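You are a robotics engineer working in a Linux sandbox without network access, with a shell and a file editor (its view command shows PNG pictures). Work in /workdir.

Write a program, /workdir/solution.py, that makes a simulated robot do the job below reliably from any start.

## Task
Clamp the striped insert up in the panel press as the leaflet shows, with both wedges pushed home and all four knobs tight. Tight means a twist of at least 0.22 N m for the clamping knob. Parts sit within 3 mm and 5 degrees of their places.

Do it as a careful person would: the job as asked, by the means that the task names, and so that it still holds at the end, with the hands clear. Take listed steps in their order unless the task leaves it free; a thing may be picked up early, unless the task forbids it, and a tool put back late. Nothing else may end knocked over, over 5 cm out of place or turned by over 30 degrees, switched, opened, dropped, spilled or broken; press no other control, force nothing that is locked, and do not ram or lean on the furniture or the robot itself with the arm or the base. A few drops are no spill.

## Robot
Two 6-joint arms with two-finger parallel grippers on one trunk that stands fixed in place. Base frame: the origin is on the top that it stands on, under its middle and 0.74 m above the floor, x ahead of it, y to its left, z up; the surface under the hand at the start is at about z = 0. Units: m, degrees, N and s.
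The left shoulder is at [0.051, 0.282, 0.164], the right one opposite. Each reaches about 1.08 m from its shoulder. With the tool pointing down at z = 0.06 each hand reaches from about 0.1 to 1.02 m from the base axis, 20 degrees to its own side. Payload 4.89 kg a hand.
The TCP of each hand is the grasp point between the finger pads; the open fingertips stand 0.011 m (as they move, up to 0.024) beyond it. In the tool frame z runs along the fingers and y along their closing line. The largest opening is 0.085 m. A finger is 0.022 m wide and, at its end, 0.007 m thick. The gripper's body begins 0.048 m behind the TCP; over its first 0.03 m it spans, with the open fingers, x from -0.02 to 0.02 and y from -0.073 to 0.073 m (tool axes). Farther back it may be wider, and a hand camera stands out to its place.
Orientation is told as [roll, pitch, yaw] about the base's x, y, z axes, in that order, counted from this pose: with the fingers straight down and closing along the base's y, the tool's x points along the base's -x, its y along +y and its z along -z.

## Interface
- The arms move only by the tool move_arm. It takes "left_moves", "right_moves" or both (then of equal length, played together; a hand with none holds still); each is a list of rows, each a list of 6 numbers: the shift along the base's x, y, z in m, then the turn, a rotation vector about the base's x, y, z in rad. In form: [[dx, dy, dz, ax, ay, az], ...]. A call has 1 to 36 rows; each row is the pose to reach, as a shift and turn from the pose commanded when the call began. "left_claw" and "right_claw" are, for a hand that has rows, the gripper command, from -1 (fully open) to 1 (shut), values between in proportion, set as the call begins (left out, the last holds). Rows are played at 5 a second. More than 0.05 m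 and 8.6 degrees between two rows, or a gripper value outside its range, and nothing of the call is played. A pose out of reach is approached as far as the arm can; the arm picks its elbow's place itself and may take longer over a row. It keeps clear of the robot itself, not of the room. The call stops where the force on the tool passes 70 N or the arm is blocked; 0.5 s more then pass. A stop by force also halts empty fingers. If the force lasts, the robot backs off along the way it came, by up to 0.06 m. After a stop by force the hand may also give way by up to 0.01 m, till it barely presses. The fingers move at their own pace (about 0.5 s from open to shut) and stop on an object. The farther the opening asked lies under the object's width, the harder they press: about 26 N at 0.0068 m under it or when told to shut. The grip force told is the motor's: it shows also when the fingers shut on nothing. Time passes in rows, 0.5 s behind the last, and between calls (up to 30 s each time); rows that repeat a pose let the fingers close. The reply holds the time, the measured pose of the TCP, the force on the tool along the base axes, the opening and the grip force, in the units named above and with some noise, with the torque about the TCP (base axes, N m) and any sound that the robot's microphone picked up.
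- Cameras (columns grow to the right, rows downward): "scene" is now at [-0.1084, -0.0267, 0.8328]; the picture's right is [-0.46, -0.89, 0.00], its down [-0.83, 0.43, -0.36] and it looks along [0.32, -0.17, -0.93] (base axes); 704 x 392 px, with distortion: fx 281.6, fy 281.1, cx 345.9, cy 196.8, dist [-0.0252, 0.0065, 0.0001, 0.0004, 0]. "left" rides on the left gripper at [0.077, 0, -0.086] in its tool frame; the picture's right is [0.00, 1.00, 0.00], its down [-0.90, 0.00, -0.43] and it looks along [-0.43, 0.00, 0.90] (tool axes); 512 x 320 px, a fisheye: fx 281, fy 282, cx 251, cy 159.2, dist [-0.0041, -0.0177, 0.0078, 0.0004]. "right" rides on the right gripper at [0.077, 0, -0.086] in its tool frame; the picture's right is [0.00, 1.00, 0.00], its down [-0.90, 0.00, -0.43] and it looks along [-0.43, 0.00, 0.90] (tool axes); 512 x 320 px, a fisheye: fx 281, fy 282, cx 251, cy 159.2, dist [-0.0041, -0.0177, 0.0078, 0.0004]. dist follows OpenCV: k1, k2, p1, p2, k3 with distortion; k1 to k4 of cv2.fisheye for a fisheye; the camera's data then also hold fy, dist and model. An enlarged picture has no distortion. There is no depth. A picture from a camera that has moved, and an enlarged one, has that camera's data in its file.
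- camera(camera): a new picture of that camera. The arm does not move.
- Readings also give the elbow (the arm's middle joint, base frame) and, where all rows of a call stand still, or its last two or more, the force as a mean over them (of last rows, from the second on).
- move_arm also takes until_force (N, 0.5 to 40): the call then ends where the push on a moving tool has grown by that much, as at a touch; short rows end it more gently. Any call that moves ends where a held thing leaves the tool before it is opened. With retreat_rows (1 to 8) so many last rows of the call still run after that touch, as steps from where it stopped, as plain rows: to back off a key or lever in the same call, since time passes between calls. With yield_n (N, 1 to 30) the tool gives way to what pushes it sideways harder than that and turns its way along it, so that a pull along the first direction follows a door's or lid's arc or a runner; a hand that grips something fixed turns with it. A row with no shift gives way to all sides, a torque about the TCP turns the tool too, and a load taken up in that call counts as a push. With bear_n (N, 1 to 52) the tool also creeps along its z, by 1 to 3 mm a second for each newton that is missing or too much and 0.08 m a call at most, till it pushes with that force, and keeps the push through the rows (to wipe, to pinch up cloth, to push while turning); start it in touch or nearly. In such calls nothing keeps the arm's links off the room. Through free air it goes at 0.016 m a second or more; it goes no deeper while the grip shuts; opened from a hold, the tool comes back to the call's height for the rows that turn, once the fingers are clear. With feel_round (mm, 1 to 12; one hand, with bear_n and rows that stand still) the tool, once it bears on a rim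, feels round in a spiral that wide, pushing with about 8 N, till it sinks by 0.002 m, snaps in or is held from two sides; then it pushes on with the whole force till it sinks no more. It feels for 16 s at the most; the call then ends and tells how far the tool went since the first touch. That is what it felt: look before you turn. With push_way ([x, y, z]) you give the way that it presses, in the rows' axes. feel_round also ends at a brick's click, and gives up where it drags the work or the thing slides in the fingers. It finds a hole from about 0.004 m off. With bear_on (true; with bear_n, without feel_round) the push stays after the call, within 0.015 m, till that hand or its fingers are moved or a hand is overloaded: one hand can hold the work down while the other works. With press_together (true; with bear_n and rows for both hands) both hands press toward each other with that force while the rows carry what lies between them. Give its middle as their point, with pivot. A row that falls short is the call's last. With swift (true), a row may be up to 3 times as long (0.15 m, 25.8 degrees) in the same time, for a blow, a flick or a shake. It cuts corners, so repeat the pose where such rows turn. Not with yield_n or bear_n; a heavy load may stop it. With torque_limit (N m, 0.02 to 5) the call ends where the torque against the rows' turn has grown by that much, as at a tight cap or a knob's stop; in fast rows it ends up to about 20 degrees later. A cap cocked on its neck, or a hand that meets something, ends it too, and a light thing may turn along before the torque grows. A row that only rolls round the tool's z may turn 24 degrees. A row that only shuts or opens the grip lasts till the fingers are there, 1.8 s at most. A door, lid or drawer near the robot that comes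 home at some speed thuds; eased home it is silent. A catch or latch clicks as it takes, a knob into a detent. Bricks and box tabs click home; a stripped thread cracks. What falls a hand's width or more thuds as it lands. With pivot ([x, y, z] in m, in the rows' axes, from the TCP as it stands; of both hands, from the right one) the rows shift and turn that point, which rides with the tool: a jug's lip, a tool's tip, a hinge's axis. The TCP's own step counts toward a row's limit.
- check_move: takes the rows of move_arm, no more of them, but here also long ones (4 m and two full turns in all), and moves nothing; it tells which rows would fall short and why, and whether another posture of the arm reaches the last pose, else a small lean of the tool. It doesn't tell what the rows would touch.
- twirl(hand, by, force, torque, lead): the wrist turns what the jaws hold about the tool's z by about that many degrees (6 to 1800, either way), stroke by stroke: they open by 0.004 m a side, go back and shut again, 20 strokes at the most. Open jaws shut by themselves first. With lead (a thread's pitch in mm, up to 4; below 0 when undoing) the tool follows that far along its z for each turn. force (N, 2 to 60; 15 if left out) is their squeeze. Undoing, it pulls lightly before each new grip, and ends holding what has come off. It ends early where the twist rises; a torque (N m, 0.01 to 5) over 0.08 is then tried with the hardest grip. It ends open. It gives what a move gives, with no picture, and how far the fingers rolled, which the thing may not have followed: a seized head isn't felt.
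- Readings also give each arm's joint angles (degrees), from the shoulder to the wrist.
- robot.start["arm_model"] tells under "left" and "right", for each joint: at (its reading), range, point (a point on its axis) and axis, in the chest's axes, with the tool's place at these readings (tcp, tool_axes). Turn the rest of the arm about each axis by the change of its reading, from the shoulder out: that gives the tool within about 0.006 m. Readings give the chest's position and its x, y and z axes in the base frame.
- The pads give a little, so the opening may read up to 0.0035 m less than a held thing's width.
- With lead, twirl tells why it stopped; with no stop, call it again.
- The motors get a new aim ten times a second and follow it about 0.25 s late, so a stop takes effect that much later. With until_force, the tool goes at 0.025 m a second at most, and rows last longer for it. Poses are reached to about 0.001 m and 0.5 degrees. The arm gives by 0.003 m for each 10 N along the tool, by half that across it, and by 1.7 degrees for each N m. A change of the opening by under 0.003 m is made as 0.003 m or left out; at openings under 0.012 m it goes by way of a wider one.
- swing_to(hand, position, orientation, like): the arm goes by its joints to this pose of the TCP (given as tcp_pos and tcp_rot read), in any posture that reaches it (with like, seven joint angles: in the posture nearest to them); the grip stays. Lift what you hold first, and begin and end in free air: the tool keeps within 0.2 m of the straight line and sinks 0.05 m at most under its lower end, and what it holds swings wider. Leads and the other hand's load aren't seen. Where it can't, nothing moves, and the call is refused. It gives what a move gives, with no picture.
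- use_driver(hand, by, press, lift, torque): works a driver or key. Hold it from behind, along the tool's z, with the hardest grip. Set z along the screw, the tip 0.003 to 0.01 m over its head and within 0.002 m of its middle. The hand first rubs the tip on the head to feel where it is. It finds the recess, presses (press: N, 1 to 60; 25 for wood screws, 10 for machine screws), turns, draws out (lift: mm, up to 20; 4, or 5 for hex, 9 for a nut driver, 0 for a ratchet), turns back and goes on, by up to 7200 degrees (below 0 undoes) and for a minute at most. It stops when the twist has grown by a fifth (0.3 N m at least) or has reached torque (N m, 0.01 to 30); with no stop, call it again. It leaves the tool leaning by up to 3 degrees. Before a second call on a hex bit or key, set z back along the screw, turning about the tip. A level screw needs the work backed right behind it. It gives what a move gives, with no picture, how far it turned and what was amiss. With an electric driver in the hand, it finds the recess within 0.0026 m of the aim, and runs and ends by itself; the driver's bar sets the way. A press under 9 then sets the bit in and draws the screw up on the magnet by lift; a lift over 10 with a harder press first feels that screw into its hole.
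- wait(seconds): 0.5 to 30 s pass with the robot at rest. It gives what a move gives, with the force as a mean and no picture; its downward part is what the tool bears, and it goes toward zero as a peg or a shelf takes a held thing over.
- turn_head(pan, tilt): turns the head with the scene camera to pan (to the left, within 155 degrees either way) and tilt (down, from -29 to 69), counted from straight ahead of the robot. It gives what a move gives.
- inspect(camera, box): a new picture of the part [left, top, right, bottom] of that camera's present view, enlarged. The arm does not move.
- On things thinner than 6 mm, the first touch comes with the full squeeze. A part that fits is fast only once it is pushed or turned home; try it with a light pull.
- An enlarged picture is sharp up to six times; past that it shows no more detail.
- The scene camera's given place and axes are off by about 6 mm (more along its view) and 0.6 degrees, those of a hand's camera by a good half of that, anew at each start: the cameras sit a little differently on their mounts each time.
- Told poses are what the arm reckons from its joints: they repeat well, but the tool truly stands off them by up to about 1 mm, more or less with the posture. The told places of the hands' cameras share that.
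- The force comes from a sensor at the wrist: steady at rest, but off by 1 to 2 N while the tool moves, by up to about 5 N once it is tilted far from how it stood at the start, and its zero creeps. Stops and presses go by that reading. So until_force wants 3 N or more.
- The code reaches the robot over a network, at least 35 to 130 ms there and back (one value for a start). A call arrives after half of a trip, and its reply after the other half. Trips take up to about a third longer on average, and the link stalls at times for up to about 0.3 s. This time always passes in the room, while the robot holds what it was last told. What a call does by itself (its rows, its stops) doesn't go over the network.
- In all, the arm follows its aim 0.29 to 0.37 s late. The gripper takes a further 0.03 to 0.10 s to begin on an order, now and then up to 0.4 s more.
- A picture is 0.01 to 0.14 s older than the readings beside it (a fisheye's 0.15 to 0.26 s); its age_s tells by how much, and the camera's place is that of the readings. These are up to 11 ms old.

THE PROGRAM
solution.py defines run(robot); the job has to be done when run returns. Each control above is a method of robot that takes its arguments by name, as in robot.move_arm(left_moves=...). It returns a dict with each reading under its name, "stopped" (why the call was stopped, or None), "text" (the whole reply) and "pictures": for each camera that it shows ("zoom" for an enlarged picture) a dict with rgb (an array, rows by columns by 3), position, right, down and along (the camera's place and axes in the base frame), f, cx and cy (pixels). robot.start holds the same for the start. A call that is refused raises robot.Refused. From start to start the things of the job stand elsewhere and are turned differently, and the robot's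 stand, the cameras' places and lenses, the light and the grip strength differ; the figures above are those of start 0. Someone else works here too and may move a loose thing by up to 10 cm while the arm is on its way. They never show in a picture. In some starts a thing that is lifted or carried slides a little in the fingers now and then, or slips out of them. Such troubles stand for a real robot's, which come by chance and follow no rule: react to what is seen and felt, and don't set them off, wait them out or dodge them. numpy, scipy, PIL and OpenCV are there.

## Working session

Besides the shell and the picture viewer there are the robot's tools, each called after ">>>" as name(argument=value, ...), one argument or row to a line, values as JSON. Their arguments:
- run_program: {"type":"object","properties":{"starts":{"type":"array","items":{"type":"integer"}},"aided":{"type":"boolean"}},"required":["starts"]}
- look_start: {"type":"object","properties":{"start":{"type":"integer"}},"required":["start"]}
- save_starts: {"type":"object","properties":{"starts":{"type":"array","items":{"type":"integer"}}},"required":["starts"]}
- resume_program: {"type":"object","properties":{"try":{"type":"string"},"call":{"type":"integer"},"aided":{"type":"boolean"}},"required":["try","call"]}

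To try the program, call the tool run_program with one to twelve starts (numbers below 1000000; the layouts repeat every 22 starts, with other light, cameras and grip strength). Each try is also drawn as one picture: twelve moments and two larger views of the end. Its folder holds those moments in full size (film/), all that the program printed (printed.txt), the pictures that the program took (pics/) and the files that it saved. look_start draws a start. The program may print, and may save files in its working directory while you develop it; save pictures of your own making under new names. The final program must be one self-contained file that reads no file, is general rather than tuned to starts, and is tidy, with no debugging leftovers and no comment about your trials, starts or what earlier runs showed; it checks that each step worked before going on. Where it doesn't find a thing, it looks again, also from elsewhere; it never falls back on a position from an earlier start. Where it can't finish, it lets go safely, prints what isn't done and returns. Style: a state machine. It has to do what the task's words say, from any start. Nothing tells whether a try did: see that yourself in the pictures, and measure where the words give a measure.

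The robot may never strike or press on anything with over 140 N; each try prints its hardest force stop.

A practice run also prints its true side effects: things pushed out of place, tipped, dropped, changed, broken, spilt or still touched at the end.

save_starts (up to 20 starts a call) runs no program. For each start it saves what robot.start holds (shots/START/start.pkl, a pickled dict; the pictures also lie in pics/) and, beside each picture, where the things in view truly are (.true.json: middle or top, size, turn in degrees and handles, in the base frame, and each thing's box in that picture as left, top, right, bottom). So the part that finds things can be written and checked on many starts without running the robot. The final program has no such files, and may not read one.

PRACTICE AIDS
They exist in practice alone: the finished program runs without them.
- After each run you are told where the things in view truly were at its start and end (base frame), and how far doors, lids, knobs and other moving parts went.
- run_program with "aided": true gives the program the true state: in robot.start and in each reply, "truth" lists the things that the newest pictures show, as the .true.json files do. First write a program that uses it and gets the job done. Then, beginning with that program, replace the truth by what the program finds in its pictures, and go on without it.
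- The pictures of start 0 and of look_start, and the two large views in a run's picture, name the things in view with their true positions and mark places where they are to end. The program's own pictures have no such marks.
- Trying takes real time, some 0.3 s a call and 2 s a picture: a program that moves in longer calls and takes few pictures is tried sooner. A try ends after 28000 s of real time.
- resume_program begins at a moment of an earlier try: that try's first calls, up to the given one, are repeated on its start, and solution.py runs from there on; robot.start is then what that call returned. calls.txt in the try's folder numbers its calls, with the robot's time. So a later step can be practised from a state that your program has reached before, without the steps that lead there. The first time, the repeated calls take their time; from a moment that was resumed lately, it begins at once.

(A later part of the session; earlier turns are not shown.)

```bash
cd /workdir && cat src/3_vision.py; cat /tmp/scan_all.txt; ps aux | grep t_scan | head
```

```text
# ---------------------------------------------------------------- pictures

class View:
    """An enlarged picture. mount (shift in m, turn in degrees) corrects the camera's told place."""

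    def __init__(self, picture, mount=np.zeros(6), cover=()):
        self.rgb = np.asarray(picture["rgb"], np.float32)
        self.told_eye = np.array(picture["position"], float)
        self.told_axes = np.array([picture[name] for name in ("right", "down", "along")], float)
        self.focus = picture["f"]
        self.middle = np.array([picture["cx"], picture["cy"]], float)
        self.size = np.array(self.rgb.shape[1::-1])
        self.mount = np.array(mount, float)
        self.cover = list(cover)
        self.logs = np.log(cv2.GaussianBlur(self.rgb, (0, 0), 0.7) + 20)

    @property
    def eye(self):
        return self.told_eye + self.mount[:3] @ self.told_axes

    def within(self, frame, z=0.0, cover=()):
        """The same view told in a level frame at this height, with more things that cover."""
        view = copy.copy(self)
        view.told_eye = to_local(frame, self.told_eye) - [0, 0, z]
        view.told_axes = self.told_axes @ turn_z(frame[2])
        view.cover = [prism.placed(inverse(frame), -z) for prism in (*self.cover, *cover)]
        return view

    def project(self, points, mount=None):
        mount = self.mount if mount is None else mount
        local = (points - self.told_eye) @ self.told_axes.T - mount[:3]
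        local = local @ Rotation.from_rotvec(mount[3:], degrees=True).as_matrix().T
        return self.middle + self.focus * local[..., :2] / np.maximum(local[..., 2:], 1e-3)

    def shows(self, points, cover=(), border=4):
        pixels = self.project(points)
        seen = ((pixels > border) & (pixels < self.size - 1 - border)).all(-1)
        for prism in (*self.cover, *cover):
            seen[seen] = ~prism.hides(self.eye, points[seen])
        return seen

    def sample(self, image, pixels):
        pixels = np.clip(pixels, -9, 2000).astype(np.float32)
        return cv2.remap(image, pixels[..., 0], pixels[..., 1], cv2.INTER_LINEAR,
                         borderMode=cv2.BORDER_REPLICATE)


class EdgeProbe:
    """Colour steps across a model's edges in one view, and how they move with the unknowns."""

    def __init__(self, view, edges, state, spread, cover, least_reach):
        turn = Rotation.from_euler("ZYX", state[3:6], degrees=True).as_matrix()
        points, eye = posed(state, edges.points), (view.eye - state[:3]) @ turn
        sight = (eye - edges.points) / np.linalg.norm(eye - edges.points, axis=1)[:, None]
        face_shows = (sight[:, 2] > 0) != edges.lower
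        side_shows = ((sight * edges.normals).sum(1) > 0.012) & edges.solid
        keep = view.shows(points, cover) & (face_shows | side_shows)
        if edges.screen:
            keep &= ~edges.screen.hides(eye, edges.points, -0.0007)
        model, normals = edges.points[keep], edges.normals[keep] @ turn.T
        self.count, self.crease = len(model), (face_shows & side_shows)[keep]
        self.end = np.rint(0.55 * edges.normals[keep, 0])
        if not self.count:
            return
        pixels = view.project(points[keep], state[6:])
        tangent = view.project(points[keep] + 1e-4 * np.cross(turn[:, 2], normals), state[6:]) - pixels
        tangent /= np.linalg.norm(tangent, axis=1)[:, None]
        across = tangent[:, ::-1] * [-1, 1] * np.copysign(1.0, sight[keep, 2:])
        self.rates = np.zeros((self.count, 12))
        for k in np.flatnonzero(spread):
            moved = state + 1e-5 * np.eye(12)[k]
            self.rates[:, k] = ((view.project(posed(moved, model), moved[6:]) - pixels) * across).sum(1) / 1e-5
        reach = min(90.0, least_reach + 1.5 * np.linalg.norm(self.rates * spread, axis=1).max())
        self.half = math.ceil(2 * reach)
        offsets = np.arange(-self.half, self.half + 1) / 2
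        line = pixels[:, None] + offsets[:, None] * across[:, None]
        profile = sum(view.sample(view.logs, line + t * tangent[:, None]) for t in (-1.5, 0, 1.5)) / 3
        self.steps = np.linalg.norm(ndimage.gaussian_filter1d(profile, 1.6, axis=1, order=1), axis=2) * 2
        self.fitting = 1.0
        if edges.plain:
            within = view.project(points[keep] - 0.003 * normals, state[6:])
            colour = np.median(view.sample(view.logs, within[None])[0], axis=0)
            off = view.sample(view.logs, line - 2.5 * across[:, None]) - colour
            light = off.mean(2)
            self.fitting = 1 / (1 + ((off - light[..., None]) ** 2).sum(2) / 0.09 ** 2 + (light / 0.8) ** 2)

    def merit(self, changes, blur):
        """How well each of these changes of the unknowns lays the edges on steps."""
        steps = ndimage.gaussian_filter1d(np.minimum(self.steps, 0.08) * self.fitting, max(2 * blur, 0.5), axis=1)
        index = np.clip(np.rint(2 * changes @ self.rates.T).astype(int) + self.half, 0, 2 * self.half)
        return steps[np.arange(self.count), index].sum(1)

    def nearest(self):
        """Offset to the step that goes with each point, and whether there is one."""
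        steps = self.steps * np.sqrt(self.fitting)
        offsets = np.arange(1 - self.half, self.half) / 2
        peaks = (steps[:, 1:-1] >= steps[:, :-2]) & (steps[:, 1:-1] > steps[:, 2:])
        best = (peaks * steps[:, 1:-1] / (1 + (offsets / 1.5) ** 2)).argmax(1)
        a, b, c = (steps[np.arange(self.count), best + k] for k in range(3))
        found = (b > 0.018) & (b >= a) & (b > c) & (~self.crease | (abs(offsets[best]) < 1.2))
        return offsets[best] + 0.25 * (a - c) / np.minimum(a - 2 * b + c, -1e-6) * found, found


@dataclass
class Fit:
    """support is the share of the count edge points in sight that were met; ends is that of the worse end."""
    state: np.ndarray
    mount: np.ndarray
    support: float
    ends: float
    count: int

    @property
    def frame(self):
        return self.state[[0, 1, 3]]

    def holds(self, support=0.6, count=30):
        return self.support >= support and self.count >= count

    def part(self, kind):
        """The part that was fitted; its score tells how much of it is there."""
        in_sight = min(1.0, 3.5 * self.count / len(kind.edges.points))
        score = (0.7 * self.support + 0.3 * self.ends) * in_sight
        return Part(kind, self.frame, self.state[2], score, tuple(self.state[4:]))


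def fit_edges(views, edges, state, spread, cover=(), mount_spread=np.zeros(6), search=True):
    """Lay a model's edges on the pictures: a random search within the spread, then least squares."""
    spread = np.r_[spread, mount_spread].astype(float)
    first = np.r_[state, views[0].mount].astype(float)
    state, free = first.copy(), spread > 0
    chance = np.random.default_rng(0)

    def probes(share, least_reach):
        made = (EdgeProbe(view, edges, state, spread * share, cover, least_reach) for view in views)
        return [probe for probe in made if probe.count]

    for share in (1.0, 0.6, 0.35, 0.2, 0.1) if search else ():
        changes = chance.normal(size=(2500, 12)) * spread * share
        changes[0] = 0
        found = probes(share, 4)
        if found:
            blur = np.median(np.linalg.norm(found[0].rates * spread * share, axis=1)) / 4
            state = state + changes[sum(probe.merit(changes, blur) for probe in found).argmax()]
    support, ends, count = 0.0, 0.0, 0
    for scale in (2.0, 1.5, 1.0, 0.7, 0.7):
        found = probes(1e-3, 2.5 + scale)
        if not found:
            break
        rates = np.vstack([probe.rates for probe in found])[:, free] * spread[free]
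        offsets, valid = (np.concatenate(x) for x in zip(*(probe.nearest() for probe in found)))
        change, strayed = np.zeros(free.sum()), (state - first)[free] / spread[free]
        for _ in range(4):
            weights = 0.5 * valid / (1 + ((offsets - rates @ change) / scale) ** 2) ** 2
            change = np.linalg.solve((rates.T * weights) @ rates + np.eye(len(change)),
                                     rates.T @ (weights * offsets) - strayed)
        state[free] += change * spread[free]
        met = valid & (abs(offsets - rates @ change) < 1.3)
        counted = met | ~np.concatenate([probe.crease for probe in found])
        end = np.concatenate([probe.end for probe in found]) * counted
        count = int(counted.sum())
        support = met.sum() / max(count, 1)
        ends = min((met[end == way].mean() for way in (1, -1) if (end == way).sum() > 2), default=0.5)
    return Fit(state[:6], state[6:], support, ends, count)


class Plan:
    """The bench from above, put together from views, on a grid that runs along the base's x and y."""

    def __init__(self, views, low, high, cell, z=0.013, cover=()):
        self.low, self.cell = np.array(low, float), cell
        axes = [np.arange(a, b, cell) for a, b in zip(low, high)]
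        self.xy = np.stack(np.meshgrid(*axes, indexing="ij"), -1)
        points = np.insert(self.xy, 2, z, axis=2)
        shape = self.xy.shape[:2]
        self.rgb, self.bench = np.ones((*shape, 3), np.float32), np.ones((*shape, 3), np.float32)
        best = np.zeros(shape)
        for view in views:
            pixels = view.project(points)
            seen = view.shows(points.reshape(-1, 3), cover, border=2).reshape(shape)
            if seen.sum() < 200:
                continue
            rgb = view.sample(cv2.GaussianBlur(view.rgb, (0, 0), 0.7), pixels) + 4
            depth = np.minimum(pixels, view.size - pixels).min(-1) * seen
            take = depth > best
            self.rgb[take], self.bench[take], best[take] = rgb[take], self.bench_colour(rgb[seen]), depth[take]
        self.known = best > 0

    @staticmethod
    def bench_colour(colours):
        """The commonest grey that is neither white nor black."""
        grey = colours[(colours.max(1) < 1.3 * colours.min(1)) & (colours[:, 1] > 45) & (colours[:, 1] < 235)]
        if len(grey) < 50:
            return np.median(colours, axis=0)
        shade = np.percentile(grey[:, 1], 25)
        return np.median(grey[abs(np.log(grey[:, 1] / shade)) < 0.25], axis=0)

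    @staticmethod
    def tints(rgb):
        logs = np.log(rgb)
        return np.stack([logs[..., 0] - logs[..., 1], logs[..., 1] - logs[..., 2], logs[..., 1]], -1)

    @property
    def tint(self):
        return self.tints(self.rgb) - self.tints(self.bench)

    @property
    def white(self):
        tint = self.tint
        return ((tint[..., 2] > 0.25) & (abs(tint[..., :2]).max(-1) < 0.17) & self.known).astype(np.float32)

    def match(self, values, layers, yaws):
        """The best score and level frame of a pattern that is painted in layers (outline, value)."""
        half = math.ceil(np.linalg.norm(layers[0][0], axis=1).max() / self.cell)
        best = (-np.inf, None)
        for yaw in yaws:
            pattern = np.zeros((2 * half + 1, 2 * half + 1), np.float32)
            for outline, value in layers:
                corners = to_world((0, 0, yaw), outline)[:, ::-1] / self.cell + half
                cv2.fillPoly(pattern, [np.rint(corners * 16).astype(np.int32)], value, shift=4)
            pattern[pattern != 0] -= pattern[pattern != 0].mean()
            score = cv2.filter2D(values, -1, 2 * pattern / abs(pattern).sum(), borderType=cv2.BORDER_CONSTANT)
            cell = np.unravel_index(score.argmax(), score.shape)
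            if score[cell] > best[0]:
                best = (score[cell], np.array([*self.xy[cell], yaw]))
        return best

    def likeness(self, tint):
        """From -0.5 to 0.5: how much each cell has this tint, in any light; 0 where unseen."""
        red_green, green_blue, green = tint
        seen, miss = self.tints(self.rgb), np.inf
        slack = np.array([0.04 + 0.17 * abs(red_green), 0.035 + 0.15 * abs(green_blue) + 0.04 * abs(red_green), 0.17])
        for light in (-0.3, -0.1, 0.12):
            gain = np.exp(np.array([green + red_green, green, green - green_blue]) + light)
            expected = self.tints(np.minimum(self.bench * gain.astype(np.float32), 259))
            miss = np.minimum(miss, (((seen - expected) / slack) ** 2).sum(-1))
        return ((1 / (1 + (miss / 5) ** 2) - 0.5) * self.known).astype(np.float32)

    def peaks(self, score, least, apart, count):
        """The cells of the highest scores, some way apart."""
        score, found = score.copy(), []
        while len(found) < count and score.max() > least:
            cell = np.unravel_index(score.argmax(), score.shape)
            found.append(cell)
            score[np.linalg.norm(self.xy - self.xy[cell], axis=-1) < apart] = -np.inf
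        return found

    def rectangles(self, values, length, width, yaws):
        """For each cell: how well a rectangle there stands out from its four sides, and its yaw."""
        rows, columns = values.shape
        side = int(np.hypot(rows, columns)) | 1
        long, wide, band = (max(1, round(v / self.cell)) | 1 for v in (length, width, 0.005))
        gap = round(0.002 / self.cell)
        best, best_yaw = np.full(values.shape, -1, np.float32), np.zeros(values.shape)
        for yaw in yaws:
            turn = cv2.getRotationMatrix2D(((columns - 1) / 2, (rows - 1) / 2), -yaw, 1)
            turn[:, 2] += (side - columns) / 2, (side - rows) / 2
            image = cv2.warpAffine(values, turn, (side, side))
            flank, end = cv2.blur(image, (band, long)), cv2.blur(image, (wide, band))
            out, ahead = (wide + band) // 2 + gap, (long + band) // 2 + gap
            flanks = [np.roll(flank, s * out, axis=1) for s in (1, -1)]
            ends = [np.roll(end, s * ahead, axis=0) for s in (1, -1)]
            inner = cv2.blur(image, (wide, long))
            score = inner - 0.5 * np.maximum(flanks[0] + flanks[1], ends[0] + ends[1])
            score = np.where(inner > 0, 0.7 * score + 0.6 * inner, -1)
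            score = cv2.warpAffine(score, turn, (columns, rows), flags=cv2.WARP_INVERSE_MAP | cv2.INTER_LINEAR)
            better = score > best
            best[better], best_yaw[better] = score[better], yaw
        return best, best_yaw

    def band_mean(self, values, inner, outer):
        half = math.ceil(outer / self.cell)
        radius = np.hypot(*np.mgrid[-half:half + 1, -half:half + 1]) * self.cell
        kernel = ((radius >= inner) & (radius <= outer)).astype(np.float32)
        return cv2.filter2D(values.astype(np.float32), -1, kernel / kernel.sum())

    def roundness(self, radius):
        """For each cell: the share of a circle round it on which the colour steps along the radius."""
        logs = cv2.GaussianBlur(np.log(self.rgb + 16), (0, 0), 0.7)
        slopes = [np.gradient(logs, axis=k) for k in (0, 1)]
        valid = ndimage.binary_erosion(self.known, iterations=2)
        total = np.zeros(self.known.shape, np.float32)
        for c, s in ring(1.0, 16):
            radial = np.linalg.norm(c * slopes[0] + s * slopes[1], axis=2)
            sideways = np.linalg.norm(c * slopes[1] - s * slopes[0], axis=2)
< truncated lines 286-340 >
...ings that claim a spot, unless one from before has it."""
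    parts = []
    for part in sorted(found, key=lambda p: -p.score):
        if not any(overlap(part, other) for other in (*before, *parts)):
            parts.append(part)
    return parts


def find_parts(views, kinds, low, high, cover, z=None):
    """The likely parts of these kinds that lie level between two corners of the bench."""
    parts = []
    for kind in kinds:
        found = []
        taken = [other.body for other in parts if other.kind is CAUL]
        for guess in guess_parts(views, kind, low, high, [*cover, *taken], RAIL_TOP * (kind is WASHER) if z is None else z):
            part = refine([sharpest(views, guess)], guess, cover)
            if part.score > (0.35 if kind is KNOB else 0.5) and part.distance(guess.frame) < 0.015:
                part.score = (part.score + guess.score) / 2
                found.append(part)
        parts += distinct(found, parts)
    return parts


def guess_clutter(views, kind, low, high, cover):
    """Rough places, at any height, at which a round part may lie any way up."""
    guesses = []
    for z in (0.014, 0.028, 0.042, 0.056, 0.074):
        plans = [Plan([view], low, high, 0.001, z, cover) for view in views]
        score = np.mean([plan.clutter(kind.length / 2) for plan in plans], axis=0)
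        guesses += [Part(kind, np.array([*plans[0].xy[cell], 0.0]), z - kind.waist, score[cell])
                    for cell in plans[0].peaks(score, 0.28, 0.025, 3)]
    return distinct(guesses)[:4]


def tumbles_of(guess):
    """The ways in which a part may lie there other than on its underside."""
    ways = {KNOB: [(0, 180), *itertools.product(range(0, 360, 30), (53, 90))],
            WASHER: itertools.product(range(0, 180, 30), (90,)),
            WEDGE: itertools.product((0, 180), (60, -60, 90))}.get(guess.kind, [(0, 90)])
    return [guess.turned(guess.frame[2] + yaw, 0.0, roll) for yaw, roll in ways]


def fit_stray(views, guesses, cover):
    """The fits, free in height and tilt, that come of these guesses at one part; best first."""
    kind = guesses[0].kind
    turn, pitch, roll = {WASHER: (12, 20, 20), KNOB: (12, 10, 10), WEDGE: (6, 10, 8)}.get(kind, (2, 6, 7))
    fits = [fit_edges(views, guess.edges, guess.state, [0.003, 0.003, 0.006, turn, pitch, roll], cover)
            for guess in guesses]
    found = [fit.part(kind) for fit in sorted(fits, key=lambda fit: -fit.support)[:4] if fit.support > 0.35]
    found = [fit_edges(views, part.edges, state, [0.002, 0.002, 0.003, turn / 2, pitch / 2, roll], cover).part(kind)
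             for part in found for state in turns_of(part)]
    return sorted((part for part in found if part.score > 0.7), key=lambda part: -part.score)


def find_strays(views, kind, low, high, cover, possible):
    """The parts of this kind at any height and any way up that is possible, from views that are some way apart."""
    eye, found = views[0].eye, []

    def unexplained(guess):
        beyond = (eye + 1.3 * (guess.middle - eye))[None]
        return not any(part.score > 0.85 and part.body.hides(eye, beyond, 0.003)[0] for part in found)

    def try_out(guesses):
        found.extend([part for part in fit_stray(views, guesses, cover) if possible(part)][:1])

    guesses = [guess for z in (0.0, 0.012, PLATE_TOP, 0.038, 0.058)
               for guess in guess_parts(views[:1], kind, low, high, cover, z, ease=0.2)]
    guesses.sort(key=lambda guess: -guess.score)
    for guess in filter(unexplained, guesses[:16]):
        try_out([guess.turned(state[3], 0.0, 0.0) for state in turns_of(guess)])
    for guess in filter(unexplained, guess_clutter(views, kind, low, high, cover) if kind.round else guesses[:6]):
        try_out(tumbles_of(guess))
    return found


def end_guesses(view, load):
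    """Where along the hand the load may be, by the first step of colour on the way out to its near end."""
    kind, top = load.kind, load.z + load.kind.height
    along = np.arange(-0.016, -0.125, -0.0002)
    lanes = np.array([-0.009, -0.008, 0.008, 0.009]) if kind is CAUL else np.linspace(-0.002, 0.002, 4)
    lines = np.array([[(x, load.frame[1] + y, top) for x in along] for y in lanes])
    colours = view.sample(view.logs, view.project(lines)).mean(0)
    steps = np.flatnonzero(np.linalg.norm(colours[8:] - colours[:-8], axis=1) > 0.16)
    if not len(steps):
        return []
    upper = along[steps[0] + 7]
    lower = upper + max(0.0, upper - view.eye[0]) * kind.height / (view.eye[2] - top)
    return [end + kind.length / 2 for end in {upper, lower}]


def fit_held(view, load, slack):
    """The part in the hand, from a view told in the hand's level frame; None if it doesn't show there.

    Of fits that are about as good the one that strays least is taken. An end that was measured
    before keeps its place unless it has clearly slid, since the fence's edge may lie right behind it.
    """
    kind, state = load.kind, load.state
    turn = {WASHER: 0.0, KNOB: 8.0, WEDGE: 3.0}.get(kind, 0.7)
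    if kind.round or (kind is WEDGE and abs(wrap(state[3])) > 90):
        tries = [(state, [x, 0.0006, z, turn, pitch, 0])
                 for x, z, pitch in ((0.001, 0.0003, 0.0), (slack, 0.5 * slack, 0.0), (slack, 0.5 * slack, 8.0))]
    else:
        tries = [([x, *state[1:]], [0.0002, 0.0006, z, turn, pitch, 0])
                 for z, pitch in ((0.0007, 0.7), (0.003, 3.0)) for x in (state[0], *end_guesses(view, load))]
    fits = [fit_edges([view], kind.edges, start, spread) for start, spread in tries]
    most = max(fit.support * fit.count for fit in fits)
    fit = next(fit for fit in fits if fit.support * fit.count >= (0.9 if kind.round else 0.97) * most)
    if kind.length == BAR.length and load.score > 0 and abs(fit.state[0] - state[0]) < 0.001:
        fit.state[0] = state[0]
    return fit.part(kind) if fit.holds(0.5 if kind.round else 0.7, 20) else None


def overlap(one, other):
    """Whether two findings claim much of the same spot."""
    a, b = (np.float32(1000 * part.body.outline) for part in (one, other))
    return cv2.intersectConvexConvex(a, b)[0] > 0.3 * min(cv2.contourArea(a), cv2.contourArea(b))


def find_press(views):
    """The fit of the press, found as a white plate with the fence and the blocks on it, or None."""
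    plan = Plan(views, (-0.05, -0.45), (0.7, 0.45), 0.003, FENCE_TOP - 0.005)
    layers = [(PLATE * 1.15, -1.0), (PLATE, 1.0), *((prism.outline, -3.0) for prism in PRESS_BODY[1:6])]
    x, y, yaw = plan.match(plan.white, layers, range(-180, 180, 3))[1]
    fit = fit_edges(views, PRESS_EDGES, [x, y, 0, yaw, 0, 0], [0.004, 0.004, 0.007, 1.5, 0, 0])
    return fit if fit.holds(0.55, 200) else None


def find_leaflet(views, press):
    """The level frame in the middle of the leaflet's foot, x to its back, or None."""
    plan = Plan([view.within(press) for view in views], (0.13, -0.55), (0.42, 0.55), 0.003, 0.0)
    half = LEAFLET_WIDTH / 2
    layers = [(box(-0.008, 0.06, -half - 0.06, half + 0.06), -1.0), (box(0.0, 0.06, -half, half), 1.0)]
    score, frame = plan.match(plan.white, layers, range(-30, 31, 2))
    foot = Edges(plain=False).add(box(0.0, 0.1, -half, half), 0.0)
    foot.keep(foot.normals[:, 0] < -0.5)
    frame = compose(press, frame)
    fit = fit_edges([view.within(frame) for view in views], foot, np.zeros(6), [0.003, 0, 0, 1.0, 0, 0])
    return compose(frame, fit.frame) if score > 0.45 else None


def find_back_edge(views, press):
    """How far behind the press the bench's wooden edge runs; a wall may rise from there."""
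    plan = Plan([view.within(press) for view in views], (0.26, -0.6), (0.7, 0.6), 0.003, 0.0)
    wooden_share = (plan.tint[..., :2].sum(-1) > 0.3).mean(1)
    return plan.xy[wooden_share.argmax() if wooden_share.max() > 0.3 else -1, 0, 0]


152 scans
018_start1:72 maple stave 8s MISS ([0.299, -0.217, 0.029], -105.0, 15, [0.0, 0.059]) 0.0065 | EXTRA [  0.298  -0.211   0.027  76.49  -15.954   3.595] 0.78
018_start1:390 caul 4s ok tilt 180 -> [0. 0.] s0.99 e0.4
018_start1:452 washer 13s EXTRA [  0.488   0.107   0.024 125.931 -50.003  46.703] 0.85 | EXTRA [ 0.488  0.015  0.023 90.34   0.411 64.786] 0.76 | EXTRA [ 0.396 -0.034  0.035 92.107  0.99  79.607] 0.75
018_start1:495 washer 12s EXTRA [  0.113   0.18    0.027  55.028   5.827 121.578] 0.72
018_start1:538 washer 12s ok tilt 8 -> [9. 1.] s0.99 e1.5 | EXTRA [ 0.493  0.042  0.012 77.505 21.27  58.795] 0.80
018_start1:556 washer 12s ok tilt 35 -> [35.  0.] s0.95 e0.5 | EXTRA [ 0.485  0.019  0.026 76.562 24.056 58.465] 0.83 | EXTRA [ 0.396 -0.034  0.036 90.759  0.468 76.738] 0.83
018_start1:570 washer 14s ok tilt 35 -> [33.  2.] s0.79 e0.2
018_start1:620 washer 11s EXTRA [  0.399  -0.028   0.053  34.184  55.136 129.384] 0.77 | EXTRA [ 0.364 -0.167  0.037  0.405  0.189 80.14 ] 0.76 | EXTRA [  0.385  -0.033   0.055  -0.508   2.918 -66.713] 0.75
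018_start1:629 washer 14s EXTRA [  0.252  -0.193   0.015   0.407  -0.77  123.254] 0.82 | EXTRA [  0.37   -0.193   0.018  35.092  47.074 134.183] 0.81 | EXTRA [  0.2    -0.195   0.012 166.196  19.101  54.727] 0.76
018_start1:640 washer 12s EXTRA [  0.226  -0.185   0.012 179.594   9.37   85.767] 0.90 | EXTRA [ 0.382 -0.152  0.058  0.223 64.534  0.203] 0.79
018_start1:660 washer 15s MISS ([0.509, 0.182, 0.011], -121.0, 90, [-0.005, 0.028]) 9
018_start1:693 washer 12s EXTRA [ 0.332 -0.144  0.054  1.153  1.07  70.484] 0.79 | EXTRA [ 0.202 -0.11   0.058 -0.425  2.804 74.48 ] 0.73
018_start1:730 washer 15s EXTRA [ 0.416  0.045  0.013 -0.278 -0.077 84.127] 0.85
018_start1:744 washer 11s EXTRA [  0.418  -0.574   0.014   7.99  -12.69   61.618] 0.73 | EXTRA [   0.412   -0.503    0.02    -7.633   25.127 -109.765] 0.72
018_start1:762 washer 13s EXTRA [ 0.177  0.025  0.028 -0.354 68.795 -0.148] 1.00
018_start1:806 washer 15s EXTRA [  0.412  -0.027   0.041 171.05   21.417  68.291] 0.77
018_start1:815 washer 15s EXTRA [  0.417  -0.19    0.036  10.795  20.359 118.141] 0.73
018_start1:824 washer 16s ok tilt 90 -> [ 0. 92.] s0.84 e0.8 | EXTRA [  0.579   0.26    0.009 121.867   6.054  48.001] 0.74
018_start11:68 maple stave 4s ok tilt 166 -> [-14.   1.] s0.97 e0.6
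018_start11:210 padauk stave 9s EXTRA [  0.316  -0.26    0.023  90.049 -15.194   0.601] 0.74
018_start11:274 walnut strip 3s EXTRA [ 0.275 -0.12   0.024 87.974  0.     0.   ] 1.00
018_start13:304 wedge 8s ok tilt 161 -> [-16. -11.] s0.92 e3.3 | EXTRA [  0.393   0.102   0.009 177.068   2.48    5.847] 0.90
018_start13:318 wedge 15s ok tilt 161 -> [-15.   5.] s1.00 e1.1 | EXTRA [  0.392   0.09    0.009   1.132   3.66  -54.512] 0.97 | EXTRA [  0.249   0.043   0.013  -6.327   8.961 -45.012] 0.77
018_start13:386 wedge 2s ok tilt 28 -> [28.  0.] s0.99 e1.4
018_start13:449 caul 3s EXTRA [ 0.32   0.056  0.    -0.907  0.     0.   ] 0.87 | EXTRA [ 0.31   0.102  0.    -1.107  0.     0.   ] 0.81
018_start13:511 washer 12s EXTRA [ 0.483 -0.1    0.026 55.113 51.563 49.193] 0.83 | EXTRA [ 0.482  0.093  0.023 79.53  22.979 63.927] 0.71
018_start13:568 washer 12s ok tilt 32 -> [ -1. -32.] s1.00 e0.4
018_start13:674 washer 14s EXTRA [  0.395  -0.035   0.032  85.885 -14.309 103.236] 0.79
018_start13:692 washer 13s EXTRA [ 0.485  0.092  0.019 90.179  0.145 66.743] 0.75 | EXTRA [ 0.386 -0.038  0.055 -3.056  5.889 67.665] 0.72
018_start13:736 knob 23s ok tilt 180 -> [  -1. -179.] s0.92 e0.7
018_start13:855 knob 29s ok tilt 90 -> [-9. 89.] s0.84 e0.7
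018_start13:873 knob 28s ok tilt 90 -> [-16.  90.] s0.73 e1.9
018_start13:919 knob 40s EXTRA [ -0.022  -0.004   0.026  -3.413 -15.106 107.778] 0.70
018_start13:942 knob 34s EXTRA [-0.007  0.041  0.028 -9.661 19.161 65.35 ] 0.71
018_start14:274 wedge 19s EXTRA [  0.364   0.146   0.016  -1.884  -5.187 -90.413] 0.77 | EXTRA [  0.365   0.073   0.012 166.782 -13.848  -2.526] 0.75
018_start14:365 caul 9s ok tilt 7 -> [ 0. -7.] s0.91 e0.4
018_start14:408 caul 3s ok tilt 180 -> [0. 0.] s0.93 e0.7
018_start14:654 knob 15s EXTRA [  0.2    -0.009   0.068 -14.732   0.      0.   ] 0.93
018_start15:271 wedge 15s ok tilt 163 -> [ -0. -14.] s0.98 e1.0 | EXTRA [  0.381   0.095   0.011 178.362  -2.018 -14.973] 0.77
018_start15:347 wedge 25s ok tilt 180 -> [0. 0.] s0.97 e0.4 | EXTRA [0.252 0.021 0.009 9.582 7.288 0.815] 0.83 | EXTRA [   0.198    0.029    0.015 -175.127   -0.101  -55.51 ] 0.78
018_start15:460 washer 11s EXTRA [  0.314  -0.007   0.02  178.905 -10.637  97.563] 0.70
018_start15:536 washer 14s ok tilt 32 -> [-1. 32.] s1.00 e1.5
018_start15:788 knob 24s ok tilt 50 -> [-31.  43.] s0.89 e1.2
018_start15:915 knob 32s EXTRA [ -0.014   0.035   0.018 -33.334  39.681  44.035] 0.72
018_start15:946 knob 24s EXTRA [  0.52   -0.208   0.04  -82.549  23.15  109.39 ] 0.78
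018_start15:955 knob 19s EXTRA [   0.528   -0.018    0.033 -101.365    6.145  110.104] 0.76
018_start18:311 maple stave 4s ok tilt 173 -> [ 6. -2.] s0.88 e1.8
018_start18:404 wedge 12s ok tilt 10 -> [ -2. -18.] s1.00 e1.1
018_start18:426 wedge 14s EXTRA [  0.352   0.082   0.013  -4.234  -4.331 -60.761] 0.84
018_start18:589 wedge 17s EXTRA [   0.352    0.03     0.008 -179.389   -3.475  -92.546] 1.00 | EXTRA [  0.352   0.097   0.012 181.283   1.589 -54.837] 1.00 | EXTRA [ 0.252  0.096  0.007 -5.046  2.839  3.   ] 0.85
018_start18:727 caul 10s ok tilt 90 -> [-0. 88.] s0.96 e3.0
018_start18:750 caul 7s ok tilt 90 -> [ 0. 90.] s1.00 e3.4
018_start18:911 caul 9s ok tilt 90 -> [-0. 93.] s0.93 e2.5
018_start18:929 caul 9s ok tilt 90 -> [ 0. 90.] s0.97 e2.8
018_start18:943 caul 10s EXTRA [  0.302  -0.537   0.015 179.764  -1.565  98.945] 0.86
018_start18:983 caul 10s ok tilt 90 -> [ 0. 88.] s0.95 e2.4
018_start19:146 walnut strip 4s EXTRA [ 0.266 -0.557  0.006  0.14  -0.002 65.593] 0.80
018_start19:366 wedge 10s ok tilt 63 -> [ 30. -59.] s1.00 e1.0
018_start19:425 wedge 20s ok tilt 63 -> [ 30. -60.] s1.00 e0.9
018_start19:434 wedge 2s ok tilt 63 -> [ 21. -57.] s0.86 e0.5
018_start19:469 wedge 14s EXTRA [ 0.224  0.079  0.011 -9.912 -2.091 -7.371] 0.85
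018_start19:509 wedge 24s EXTRA [  0.115   0.488   0.008 180.547  -4.069 -79.846] 0.85
018_start2:277 pressure bar 1s ok tilt 24 -> [  4. -21.] s0.98 e0.5
018_start2:340 wedge 9s ok tilt 18 -> [-18.   6.] s0.96 e0.6
018_start2:547 washer 12s EXTRA [  0.407  -0.044   0.044 168.699 -23.206 117.768] 0.77
018_start2:609 washer 10s EXTRA [  0.484  -0.164   0.025 105.231 -22.092  54.389] 0.87 | EXTRA [ 0.402 -0.163  0.042 -0.56  -0.417 64.991] 0.73
018_start2:652 washer 11s EXTRA [ 0.44  -0.146  0.     0.036  0.     0.   ] 1.00 | EXTRA [ 0.486 -0.198  0.025 89.604 -0.527 63.522] 0.86
018_start2:704 knob 23s EXTRA [  0.194  -0.173   0.072 -88.699   2.796 110.107] 0.71
018_start2:837 knob 31s EXTRA [  0.002   0.014   0.037 157.067  -6.962 110.598] 0.77
018_start2:1014 knob 21s EXTRA [  0.493  -0.016   0.028  95.769 -25.452  71.837] 0.71
018_start2:1162 knob 30s EXTRA [   0.102    0.126    0.028  -34.429   -3.885 -177.282] 0.71
018_start4:98 walnut strip 6s MISS ([0.211, -0.12, 0.039], -90.0, 6, [0.024, 0.055]) 0.194
agent     7705  0.0  0.0   4320  2696 ?        S    12:57   0:00 grep t_scan
```

```bash
cd /workdir && sed -n 225,290p src/3_vision.py; cat dev/t_scan.py; cat dev/lib.py; cat dev/debug.py; cat dev/inject.py
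```

```text
                best = (score[cell], np.array([*self.xy[cell], yaw]))
        return best

    def likeness(self, tint):
        """From -0.5 to 0.5: how much each cell has this tint, in any light; 0 where unseen."""
        red_green, green_blue, green = tint
        seen, miss = self.tints(self.rgb), np.inf
        slack = np.array([0.04 + 0.17 * abs(red_green), 0.035 + 0.15 * abs(green_blue) + 0.04 * abs(red_green), 0.17])
        for light in (-0.3, -0.1, 0.12):
            gain = np.exp(np.array([green + red_green, green, green - green_blue]) + light)
            expected = self.tints(np.minimum(self.bench * gain.astype(np.float32), 259))
            miss = np.minimum(miss, (((seen - expected) / slack) ** 2).sum(-1))
        return ((1 / (1 + (miss / 5) ** 2) - 0.5) * self.known).astype(np.float32)

    def peaks(self, score, least, apart, count):
        """The cells of the highest scores, some way apart."""
        score, found = score.copy(), []
        while len(found) < count and score.max() > least:
            cell = np.unravel_index(score.argmax(), score.shape)
            found.append(cell)
            score[np.linalg.norm(self.xy - self.xy[cell], axis=-1) < apart] = -np.inf
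        return found

    def rectangles(self, values, length, width, yaws):
        """For each cell: how well a rectangle there stands out from its four sides, and its yaw."""
        rows, columns = values.shape
        side = int(np.hypot(rows, columns)) | 1
        long, wide, band = (max(1, round(v / self.cell)) | 1 for v in (length, width, 0.005))
        gap = round(0.002 / self.cell)
        best, best_yaw = np.full(values.shape, -1, np.float32), np.zeros(values.shape)
        for yaw in yaws:
            turn = cv2.getRotationMatrix2D(((columns - 1) / 2, (rows - 1) / 2), -yaw, 1)
            turn[:, 2] += (side - columns) / 2, (side - rows) / 2
            image = cv2.warpAffine(values, turn, (side, side))
            flank, end = cv2.blur(image, (band, long)), cv2.blur(image, (wide, band))
            out, ahead = (wide + band) // 2 + gap, (long + band) // 2 + gap
            flanks = [np.roll(flank, s * out, axis=1) for s in (1, -1)]
            ends = [np.roll(end, s * ahead, axis=0) for s in (1, -1)]
            inner = cv2.blur(image, (wide, long))
            score = inner - 0.5 * np.maximum(flanks[0] + flanks[1], ends[0] + ends[1])
            score = np.where(inner > 0, 0.7 * score + 0.6 * inner, -1)
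            score = cv2.warpAffine(score, turn, (columns, rows), flags=cv2.WARP_INVERSE_MAP | cv2.INTER_LINEAR)
            better = score > best
            best[better], best_yaw[better] = score[better], yaw
        return best, best_yaw

    def band_mean(self, values, inner, outer):
        half = math.ceil(outer / self.cell)
        radius = np.hypot(*np.mgrid[-half:half + 1, -half:half + 1]) * self.cell
        kernel = ((radius >= inner) & (radius <= outer)).astype(np.float32)
        return cv2.filter2D(values.astype(np.float32), -1, kernel / kernel.sum())

    def roundness(self, radius):
        """For each cell: the share of a circle round it on which the colour steps along the radius."""
        logs = cv2.GaussianBlur(np.log(self.rgb + 16), (0, 0), 0.7)
        slopes = [np.gradient(logs, axis=k) for k in (0, 1)]
        valid = ndimage.binary_erosion(self.known, iterations=2)
        total = np.zeros(self.known.shape, np.float32)
        for c, s in ring(1.0, 16):
            radial = np.linalg.norm(c * slopes[0] + s * slopes[1], axis=2)
            sideways = np.linalg.norm(c * slopes[1] - s * slopes[0], axis=2)
            step = (np.clip((radial - sideways) / 0.08, 0, 1) * valid).astype(np.float32)
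            shift = np.float32([[1, 0, -s * radius / self.cell], [0, 1, -c * radius / self.cell]])
            total += cv2.warpAffine(step, shift, total.shape[::-1])
        return total / 16

# python3 dev/t_scan.py RUN_glob [kind] : replays the scans offline; prints misses and false findings
import sys,re,ast
sys.path.insert(0,'/workdir/dev')
from lib import *
from multiprocessing import Pool
def cases(pat):
    out=[]
    for d in sorted(glob.glob(f'/workdir/runs/{pat}')):
        L=open(d+'/log.txt').read().splitlines(); looks=[]; st=None; seen=set()
        for i,l in enumerate(L):
            m=re.match(r'== (\w+) .*call (\d+)',l)
            if m: st=f'{d}/state_{m[2]}_{m[1]}.pkl'; looks=[]
            m=re.match(r"   # (\d+) inspect \{'camera': '(left|right)",l)
            if m: looks.append(m[1])
            m=re.match(r'   scan (.*?) \[ *(\S+) +(\S+?) *\] found',l)
            if m:
                tr=ast.literal_eval(L[i+1].split('truth ',1)[1]); pt=np.array([float(m[2]),float(m[3])])
                key=(m[1],tuple(np.round(pt,1)),str(sorted(tr)))
                if looks and key not in seen: out.append((d,st,m[1],pt,looks[-3:],tr))
                seen.add(key); looks=[]
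    return out
def one(c):
    d,st,name,pt,looks,tr=c; kind=KN[name]; job=getstate(st)
    Ls=[getlook(f'{d}/look_{n}.pkl') for n in looks]; views=[l['view'] for l in Ls]; job.press=Ls[0]['press']
    t=time.process_time()
    found=job.strays_in(views,kind,pt)
    t=time.process_time()-t
    seated=[p.placed(job.press) for p in job.seated if p.kind is kind]
    tr=[x for x in tr if not any(p.distance(x[0])<.006 and abs(p.z+kind.height/2-x[0][2])<.012 for p in seated)]
    cen=[posed(p.state,np.array([0,0,kind.height/2])) for p in found]
    msg=[]
    for x in tr:
        e=[np.linalg.norm(c-x[0]) for c in cen]
        if np.hypot(*(pt-x[0][:2]))<.12+.0 and (not e or min(e)>.004): msg.append(f'MISS {x} {np.round(min(e,default=9),4)}')
        elif e and min(e)<=.004 and x[2]>3:
            p=found[int(np.argmin(e))]; msg.append(f'ok tilt {x[2]} -> {np.round(p.tilt,0)} s{p.score:.2f} e{min(e)*1e3:.1f}')
    for p,c in zip(found,cen):
        if min((np.linalg.norm(c-x[0]) for x in tr),default=9)>.004 and p.distance(pt)<.24: msg.append(f'EXTRA {np.round(p.state,3)} {p.score:.2f}')
    return f"{d.split('/')[-1]}:{looks[0]} {name} {t:.0f}s "+' | '.join(msg) if msg else None
if __name__=='__main__':
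    C=[c for c in cases(sys.argv[1]) if len(sys.argv)<3 or re.search(sys.argv[2],c[2])]
    if len(sys.argv)>3: C=[c for c in C if c[4][0] in sys.argv[3:]]
    print(len(C),'scans')
    with Pool(2) as P:
        for r in P.imap(one,C):
            if r: print(r[:260])
import glob,sys,time
sys.path.insert(0,'/workdir/dev');sys.path.insert(0,'/workdir')
from u import load,truth,rect,tri,onz
from PIL import Image
exec(''.join(open(f).read() for f in sorted(glob.glob('/workdir/src/*.py'))))
np.set_printoptions(precision=4,suppress=True,linewidth=170)
def draw(view,edges,state,im=None,col=(0,255,0)):
    if im is None: im=view.rgb.astype(np.uint8).copy()
    for a in view.project(posed(state,edges.points[~edges.lower])):
        if abs(a).max()<2000: cv2.circle(im,(int(round(a[0])),int(round(a[1]))),0,col,-1)
    return im
import pickle
KN={k.name:k for k in KINDS}
def getlook(f):
    L=pickle.load(open(f,'rb')); v=View.__new__(View); v.__dict__.update(L['view'])
    v.rgb=v.rgb.astype(np.float32); v.logs=np.log(cv2.GaussianBlur(v.rgb,(0,0),0.7)+20); v.cover=[Prism(*c) for c in v.cover]
    L['view']=v
    if L['load']: L['load']=Part(KN[L['load'][0]],*L['load'][1:])
    for k in ('seated','loose'): L[k]=[Part(KN[p[0]],*p[1:]) for p in L[k]]
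    return L
def draw2(view,edges,state,im=None,col=(0,255,0)):
    if im is None: im=view.rgb.astype(np.uint8).copy()
    P=posed(state,edges.points); n=posed(state,edges.points+edges.normals)-P
    k=view.shows(P)&(~edges.lower|(((view.eye-P)*n).sum(1)>.003))
    for a in view.project(P[k]): cv2.circle(im,(int(round(a[0])),int(round(a[1]))),1,col,-1)
    return im
exec(open('/workdir/dev/thaw.py').read())
def getstate(f): return thaw(pickle.load(open(f,'rb')))


# ---- development only: logging
import pickle, time, traceback
np.set_printoptions(precision=4, suppress=True, linewidth=170)
_log = open("log.txt", "w")
def log(*a):
    print(*a, file=_log, flush=True)
_print = print
def print(*a, **k):
    if "file" in k: return _print(*a, **k)
    _print(*a, file=_log, flush=True)
    if ": " in str(a[0]) and "over its seat" not in str(a[0]): _print(*a)
_fit = fit_edges
def fit_edges(views, edges, state, spread, *a, **k):
    f = _fit(views, edges, state, spread, *a, **k)
    import sys
    who = sys._getframe(1).f_code.co_name
    if who != "refine":
        log("   fit", who, "d", np.round((f.state - np.array(state)) * [1e3, 1e3, 1e3, 1, 1, 1], 2), "sup", round(f.support, 2), f.count, *([np.round(f.mount * [1e3, 1e3, 1e3, 1, 1, 1], 2)] if k.get("mount_spread") else []))
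    return f
CALLS = [0]
class Counted:
    def __init__(self, robot): self._r = robot
    def __getattr__(self, name):
        v = getattr(self._r, name)
        if name in ("start", "Refused"): return v
        def call(*a, **k):
            CALLS[0] += 1
            r = v(*a, **k)
            if name == "check_move":
                bad = [r[x] for x in r if "short" in x]
                if bad: log("   #", CALLS[0], "check", str(bad)[:90])
            elif name == "inspect": log("   #", CALLS[0], "inspect", k)
            elif name in ("twirl",) or "feel_round" in k: log("   #", CALLS[0], name, {x: y for x, y in k.items() if "moves" not in x}, {x: y for x, y in r.items() if not x.startswith(("left_", "right_", "chest", "head", "text", "pictures", "truth"))})
            return r
        return call
_send = Arm.send
def send(self, path, opening=None, **o):
    ok = _send(self, path, opening, **o)
    log("   #", CALLS[0], self.hand[0], len(path), np.round(path[-1], 4), "" if opening is None else round(opening, 4), o or "", "err", np.round((self.position - path[-1][:3]) * 1e3, 1), self.read("tcp_rot")[:2], "F", self.force, "w", self.width, (self.reply["stopped"] or "")[:150], *[(x, y) for x, y in self.reply.items() if "sound" in x or "heard" in x])
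    return ok
Arm.send = send
_look = Arm.look
def look(self, points):
    v = _look(self, points)
    w = copy.copy(v); w.logs = None; w.rgb = v.rgb.astype(np.uint8); w.cover = [(p.outline, p.foot, p.top) for p in v.cover]
    j = JOB[0]
    pickle.dump(dict(view=vars(w), pose=self.pose, width=self.width, press=j.press, load=None if j.load is None else (j.load.kind.name, j.load.frame, j.load.z),
                     seated=[(p.kind.name, p.frame, p.z) for p in j.seated], loose=[(p.kind.name, p.frame, p.z) for p in j.loose]), open(f"look_{CALLS[0]}.pkl", "wb"))
    return v
Arm.look = look
JOB = [None]
_init = Job.__init__
def init(self, robot):
    JOB[0] = self; _init(self, robot)
Job.__init__ = init
def freeze(o, memo=None):
    memo = {} if memo is None else memo
    if id(o) in memo: return ("@ref", memo[id(o)][0])
    if isinstance(o, Kind): return ("@kind", o.name)
    if isinstance(o, Counted): return ("@robot",)
    if type(o).__name__ in ("Job", "Arm", "Part", "Prism", "Step", "Grip", "Room", "Fit", "Load"):
        memo[id(o)] = (len(memo), o)
        return ("@obj", type(o).__name__, memo[id(o)][0], {k: freeze(v, memo) for k, v in vars(o).items()})
    if isinstance(o, (list, tuple)): return ("@seq", type(o).__name__, [freeze(v, memo) for v in o])
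    if isinstance(o, dict): return ("@dict", [(freeze(k, memo), freeze(np.zeros((*v.shape[:2], 0)) if k == "rgb" else v, memo)) for k, v in o.items() if k not in ("pictures", "text", "truth")])
    if isinstance(o, np.ndarray): return ("@arr", o.shape, o.astype(np.float32 if o.size > 1000 else float).tobytes())
    if isinstance(o, np.generic): return o.item()
    if callable(o): return None
    return o
def _wrap(name):
    f = getattr(Job, name)
    def g(self):
        log("==", name, self.steps[0].home.kind.name if self.steps else "", "call", CALLS[0], "t", round(self.arm.reply["t"]), "cpu", round(time.process_time()))
        with open(f"state_{CALLS[0]}_{name}.pkl", "wb") as fh: pickle.dump(freeze(self), fh)
        return f(self)
    g.__name__ = name
    setattr(Job, name, g)
for _n, _f in list(vars(Job).items()):
    if hasattr(_f, '__code__') and _f.__code__.co_argcount == 1 and _n not in ("run", "note_placed", "set_down"): _wrap(_n)
_run = run
def run(robot):
    try: _run(Counted(robot))
    except Exception:
        log(traceback.format_exc()); raise
_wind = Job.wind
def wind(self, *a):
    t = _wind(self, *a); log("   wound", round(t)); return t
Job.wind = wind


# ---- development only: drop parts on purpose on the way, to practise the recovery
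import random
RNG = [None]; DROPS = {}
def truth_of(job, kind):
    out = []
    for t in job.arm.reply.get("truth") or TRUTH[0] or []:
        if kind.name.split()[-1] in t["name"] and kind.name.split()[0] in t["name"]:
            out.append((t["centre"], t["yaw"], t["tilt"], t["foot_top_z"]))
    return out
TRUTH = [None]
_getattr = Counted.__getattr__
def getattr2(self, name):
    v = _getattr(self, name)
    if name != "inspect": return v
    def call(*a, **k):
        r = v(*a, **k); TRUTH[0] = r.get("truth"); return r
    return call
Counted.__getattr__ = getattr2
_travel = Cell.travel
def travel(self, path, opening=None):
    import sys
    if RNG[0] is None: RNG[0] = random.Random(int(self.robot.start["pictures"]["scene"]["rgb"].sum()))
    rng = RNG[0]
    if path and self.load is not None and sys._getframe(1).f_code.co_name == "carry":
        key = len(self.steps)
        if DROPS.get(key, 0) < 1 and rng.random() < CHANCE.get(self.load.kind.name, 0.3):
            DROPS[key] = DROPS.get(key, 0) + 1
            cut = max(1, min(len(path), int(len(path) * (0.05 + 1.1 * rng.random() ** 0.6))))
            _travel(self, path[:cut], opening)
            self.arm.send([self.arm.aim] * 2, self.arm.width + 0.008)
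            self.arm.send([self.arm.aim], 0.0)
            log("   dropped at", self.arm.aim)
            raise Trouble("injected slip")
    return _travel(self, path, opening)
Cell.travel = travel
CHANCE = {"washer": 0.5, "knob": 0.5, "caul": 0.5, "wedge": 0.5}
_scan = Cell.scan
def scan(self, kind, point, wanted):
    _scan(self, kind, point, wanted)
    log("   scan", kind.name, point, "found", [(p.state, round(p.score, 2)) for p in self.loose if p.kind is kind and p.distance(point) < .25])
    log("   truth", [t for t in truth_of(self, kind) if np.hypot(t[0][0] - point[0], t[0][1] - point[1]) < .25])
Cell.scan = scan
```

```bash
cd /workdir && grep -n "def clutter" src/3_vision.py && sed -n "$(grep -n 'def clutter' src/3_vision.py | cut -d: -f1),+72p" src/3_vision.py; cat dev/ed.py; cat dev/show.py | head -30; ls runs | tail -30; ls runs/018_start14 | head -5
```

```text
291:    def clutter(self, radius):
    def clutter(self, radius):
        """For each cell: how much more the grey changes within this radius than round about."""
        shade = cv2.GaussianBlur(np.log(self.rgb[..., 1] + 16), (0, 0), 0.7)
        grey = abs(self.tint[..., :2]).max(-1) < 0.15
        changes = np.clip(np.hypot(*np.gradient(shade)) / 0.05, 0, 1) ** 2 * grey
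        changes *= ndimage.binary_erosion(self.known, iterations=2)
        return self.band_mean(changes, 0.0, radius) - self.band_mean(changes, radius + 0.005, radius + 0.012)


def sharpest(views, part):
    """The view that shows most of the part."""
    points = posed(part.state, part.kind.edges.points)
    return max(views, key=lambda view: view.shows(points).mean() + 1e-5 * view.focus)


def turns_of(part):
    """The states that a rough sight of the part leaves open."""
    turn = Rotation.from_euler("ZYX", part.state[3:], degrees=True)
    spins = [Rotation.from_euler("z", spin, degrees=True) for spin in {WEDGE: (0, 180), KNOB: (0, 20, -20)}.get(part.kind, (0,))]
    return [np.r_[part.state[:3], (turn * spin).as_euler("ZYX", degrees=True).round(6)] for spin in spins]


def refine(views, part, cover=(), slack=0.003):
    """The part as its edges place it. One that lies level keeps its height and stays level."""
    turn = {WASHER: 6.0 * part.tumbled, KNOB: 12.0, WEDGE: 4.0}.get(part.kind, 1.5)
    lift, tilt = (slack / 2, 8.0 if part.kind.round else 2.0) if any(part.tilt) else (0.0, 0.0)
    fits = [fit_edges(views, part.edges, state, [slack, slack, lift, turn, tilt, tilt], cover) for state in turns_of(part)]
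    return max(fits, key=lambda fit: fit.support).part(part.kind)


def guess_parts(views, kind, low, high, cover, z, ease=0.0):
    """Rough places at which the bench, seen from above, looks like a part of this kind."""
    if not kind.round:
        plan = Plan(views, low, high, 0.002, z + kind.height - 0.001, cover)
        width, step = (0.015, 10) if kind is WEDGE else (kind.width, 3)
        score, yaws = plan.rectangles(plan.likeness(kind.tint), kind.length, width, np.arange(0, 180, step))
        return [Part(kind, np.array([*plan.xy[cell], yaws[cell]]), z, score[cell])
                for cell in plan.peaks(score, 0.4 - ease, 0.015, kind.count + 5)]
    plan = Plan(views, low, high, 0.001, z + kind.height, cover)
    if kind is WASHER:
        score = 0.6 * plan.roundness(0.012) + 0.4 * plan.roundness(0.00425)
    else:
        plain = (plan.tint[..., 2] < 0.15) & (abs(plan.tint[..., :2]).max(-1) < 0.13) & plan.known
        score = plan.roundness(0.005) * plan.band_mean(plain, 0.008, 0.014) ** 2
    return [Part(kind, np.array([*plan.xy[cell], 0.0]), z, score[cell])
            for cell in plan.peaks(score, 0.55 - ease, 0.02, kind.count + 2)]


def distinct(found, before=()):
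    """The best of the findings that claim a spot, unless one from before has it."""
    parts = []
    for part in sorted(found, key=lambda p: -p.score):
        if not any(overlap(part, other) for other in (*before, *parts)):
            parts.append(part)
    return parts


def find_parts(views, kinds, low, high, cover, z=None):
    """The likely parts of these kinds that lie level between two corners of the bench."""
    parts = []
    for kind in kinds:
        found = []
        taken = [other.body for other in parts if other.kind is CAUL]
        for guess in guess_parts(views, kind, low, high, [*cover, *taken], RAIL_TOP * (kind is WASHER) if z is None else z):
            part = refine([sharpest(views, guess)], guess, cover)
            if part.score > (0.35 if kind is KNOB else 0.5) and part.distance(guess.frame) < 0.015:
                part.score = (part.score + guess.score) / 2
                found.append(part)
        parts += distinct(found, parts)
    return parts


def guess_clutter(views, kind, low, high, cover):
def sub(path, old, new, count=1):
    path='/workdir/src/'+path; s=open(path).read()
    assert s.count(old)>=1, (path, old)
    open(path,'w').write(s.replace(old,new,count))
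def between(path, a, b, new):
    path='/workdir/src/'+path; s=open(path).read(); i=s.index(a); j=s.index(b,i) if b else len(s)
    open(path,'w').write(s[:i]+new+s[j:])
# python3 dev/show.py OUT COLS SCALE RUN_START:call ...
import sys,pickle,numpy as np
from PIL import Image
out,cols,scale=sys.argv[1],int(sys.argv[2]),float(sys.argv[3]); ims=[]
for a in sys.argv[4:]:
    r,c=a.split(':'); crop=None
    if '@' in c: c,crop=c.split('@'); crop=[int(v) for v in crop.split(',')]
    im=Image.fromarray(pickle.load(open(f'/workdir/runs/{r}/look_{c}.pkl','rb'))['view']['rgb'])
    if crop: im=im.crop(crop).resize((512,512),Image.LANCZOS)
    ims.append(im.resize((int(im.width*scale),int(im.height*scale)),Image.LANCZOS))
w=max(i.width for i in ims);h=max(i.height for i in ims)
W=Image.new('RGB',(w*cols,h*((len(ims)+cols-1)//cols)))
for k,i in enumerate(ims): W.paste(i,((k%cols)*w,(k//cols)*h))
W.save(out)
013_start6
014_start2
015_start0
015_start17
015_start2
015_start4
016_start4
017_start0
017_start1
017_start10
017_start11
017_start12
017_start17
017_start3
017_start5
017_start6
017_start7
017_start8
017_start9
018_start1
018_start11
018_start13
018_start14
018_start15
018_start16
018_start18
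018_start19
018_start2
018_start4
019_start13
calls.txt
film
film.png
log.txt
look_103.pkl
```

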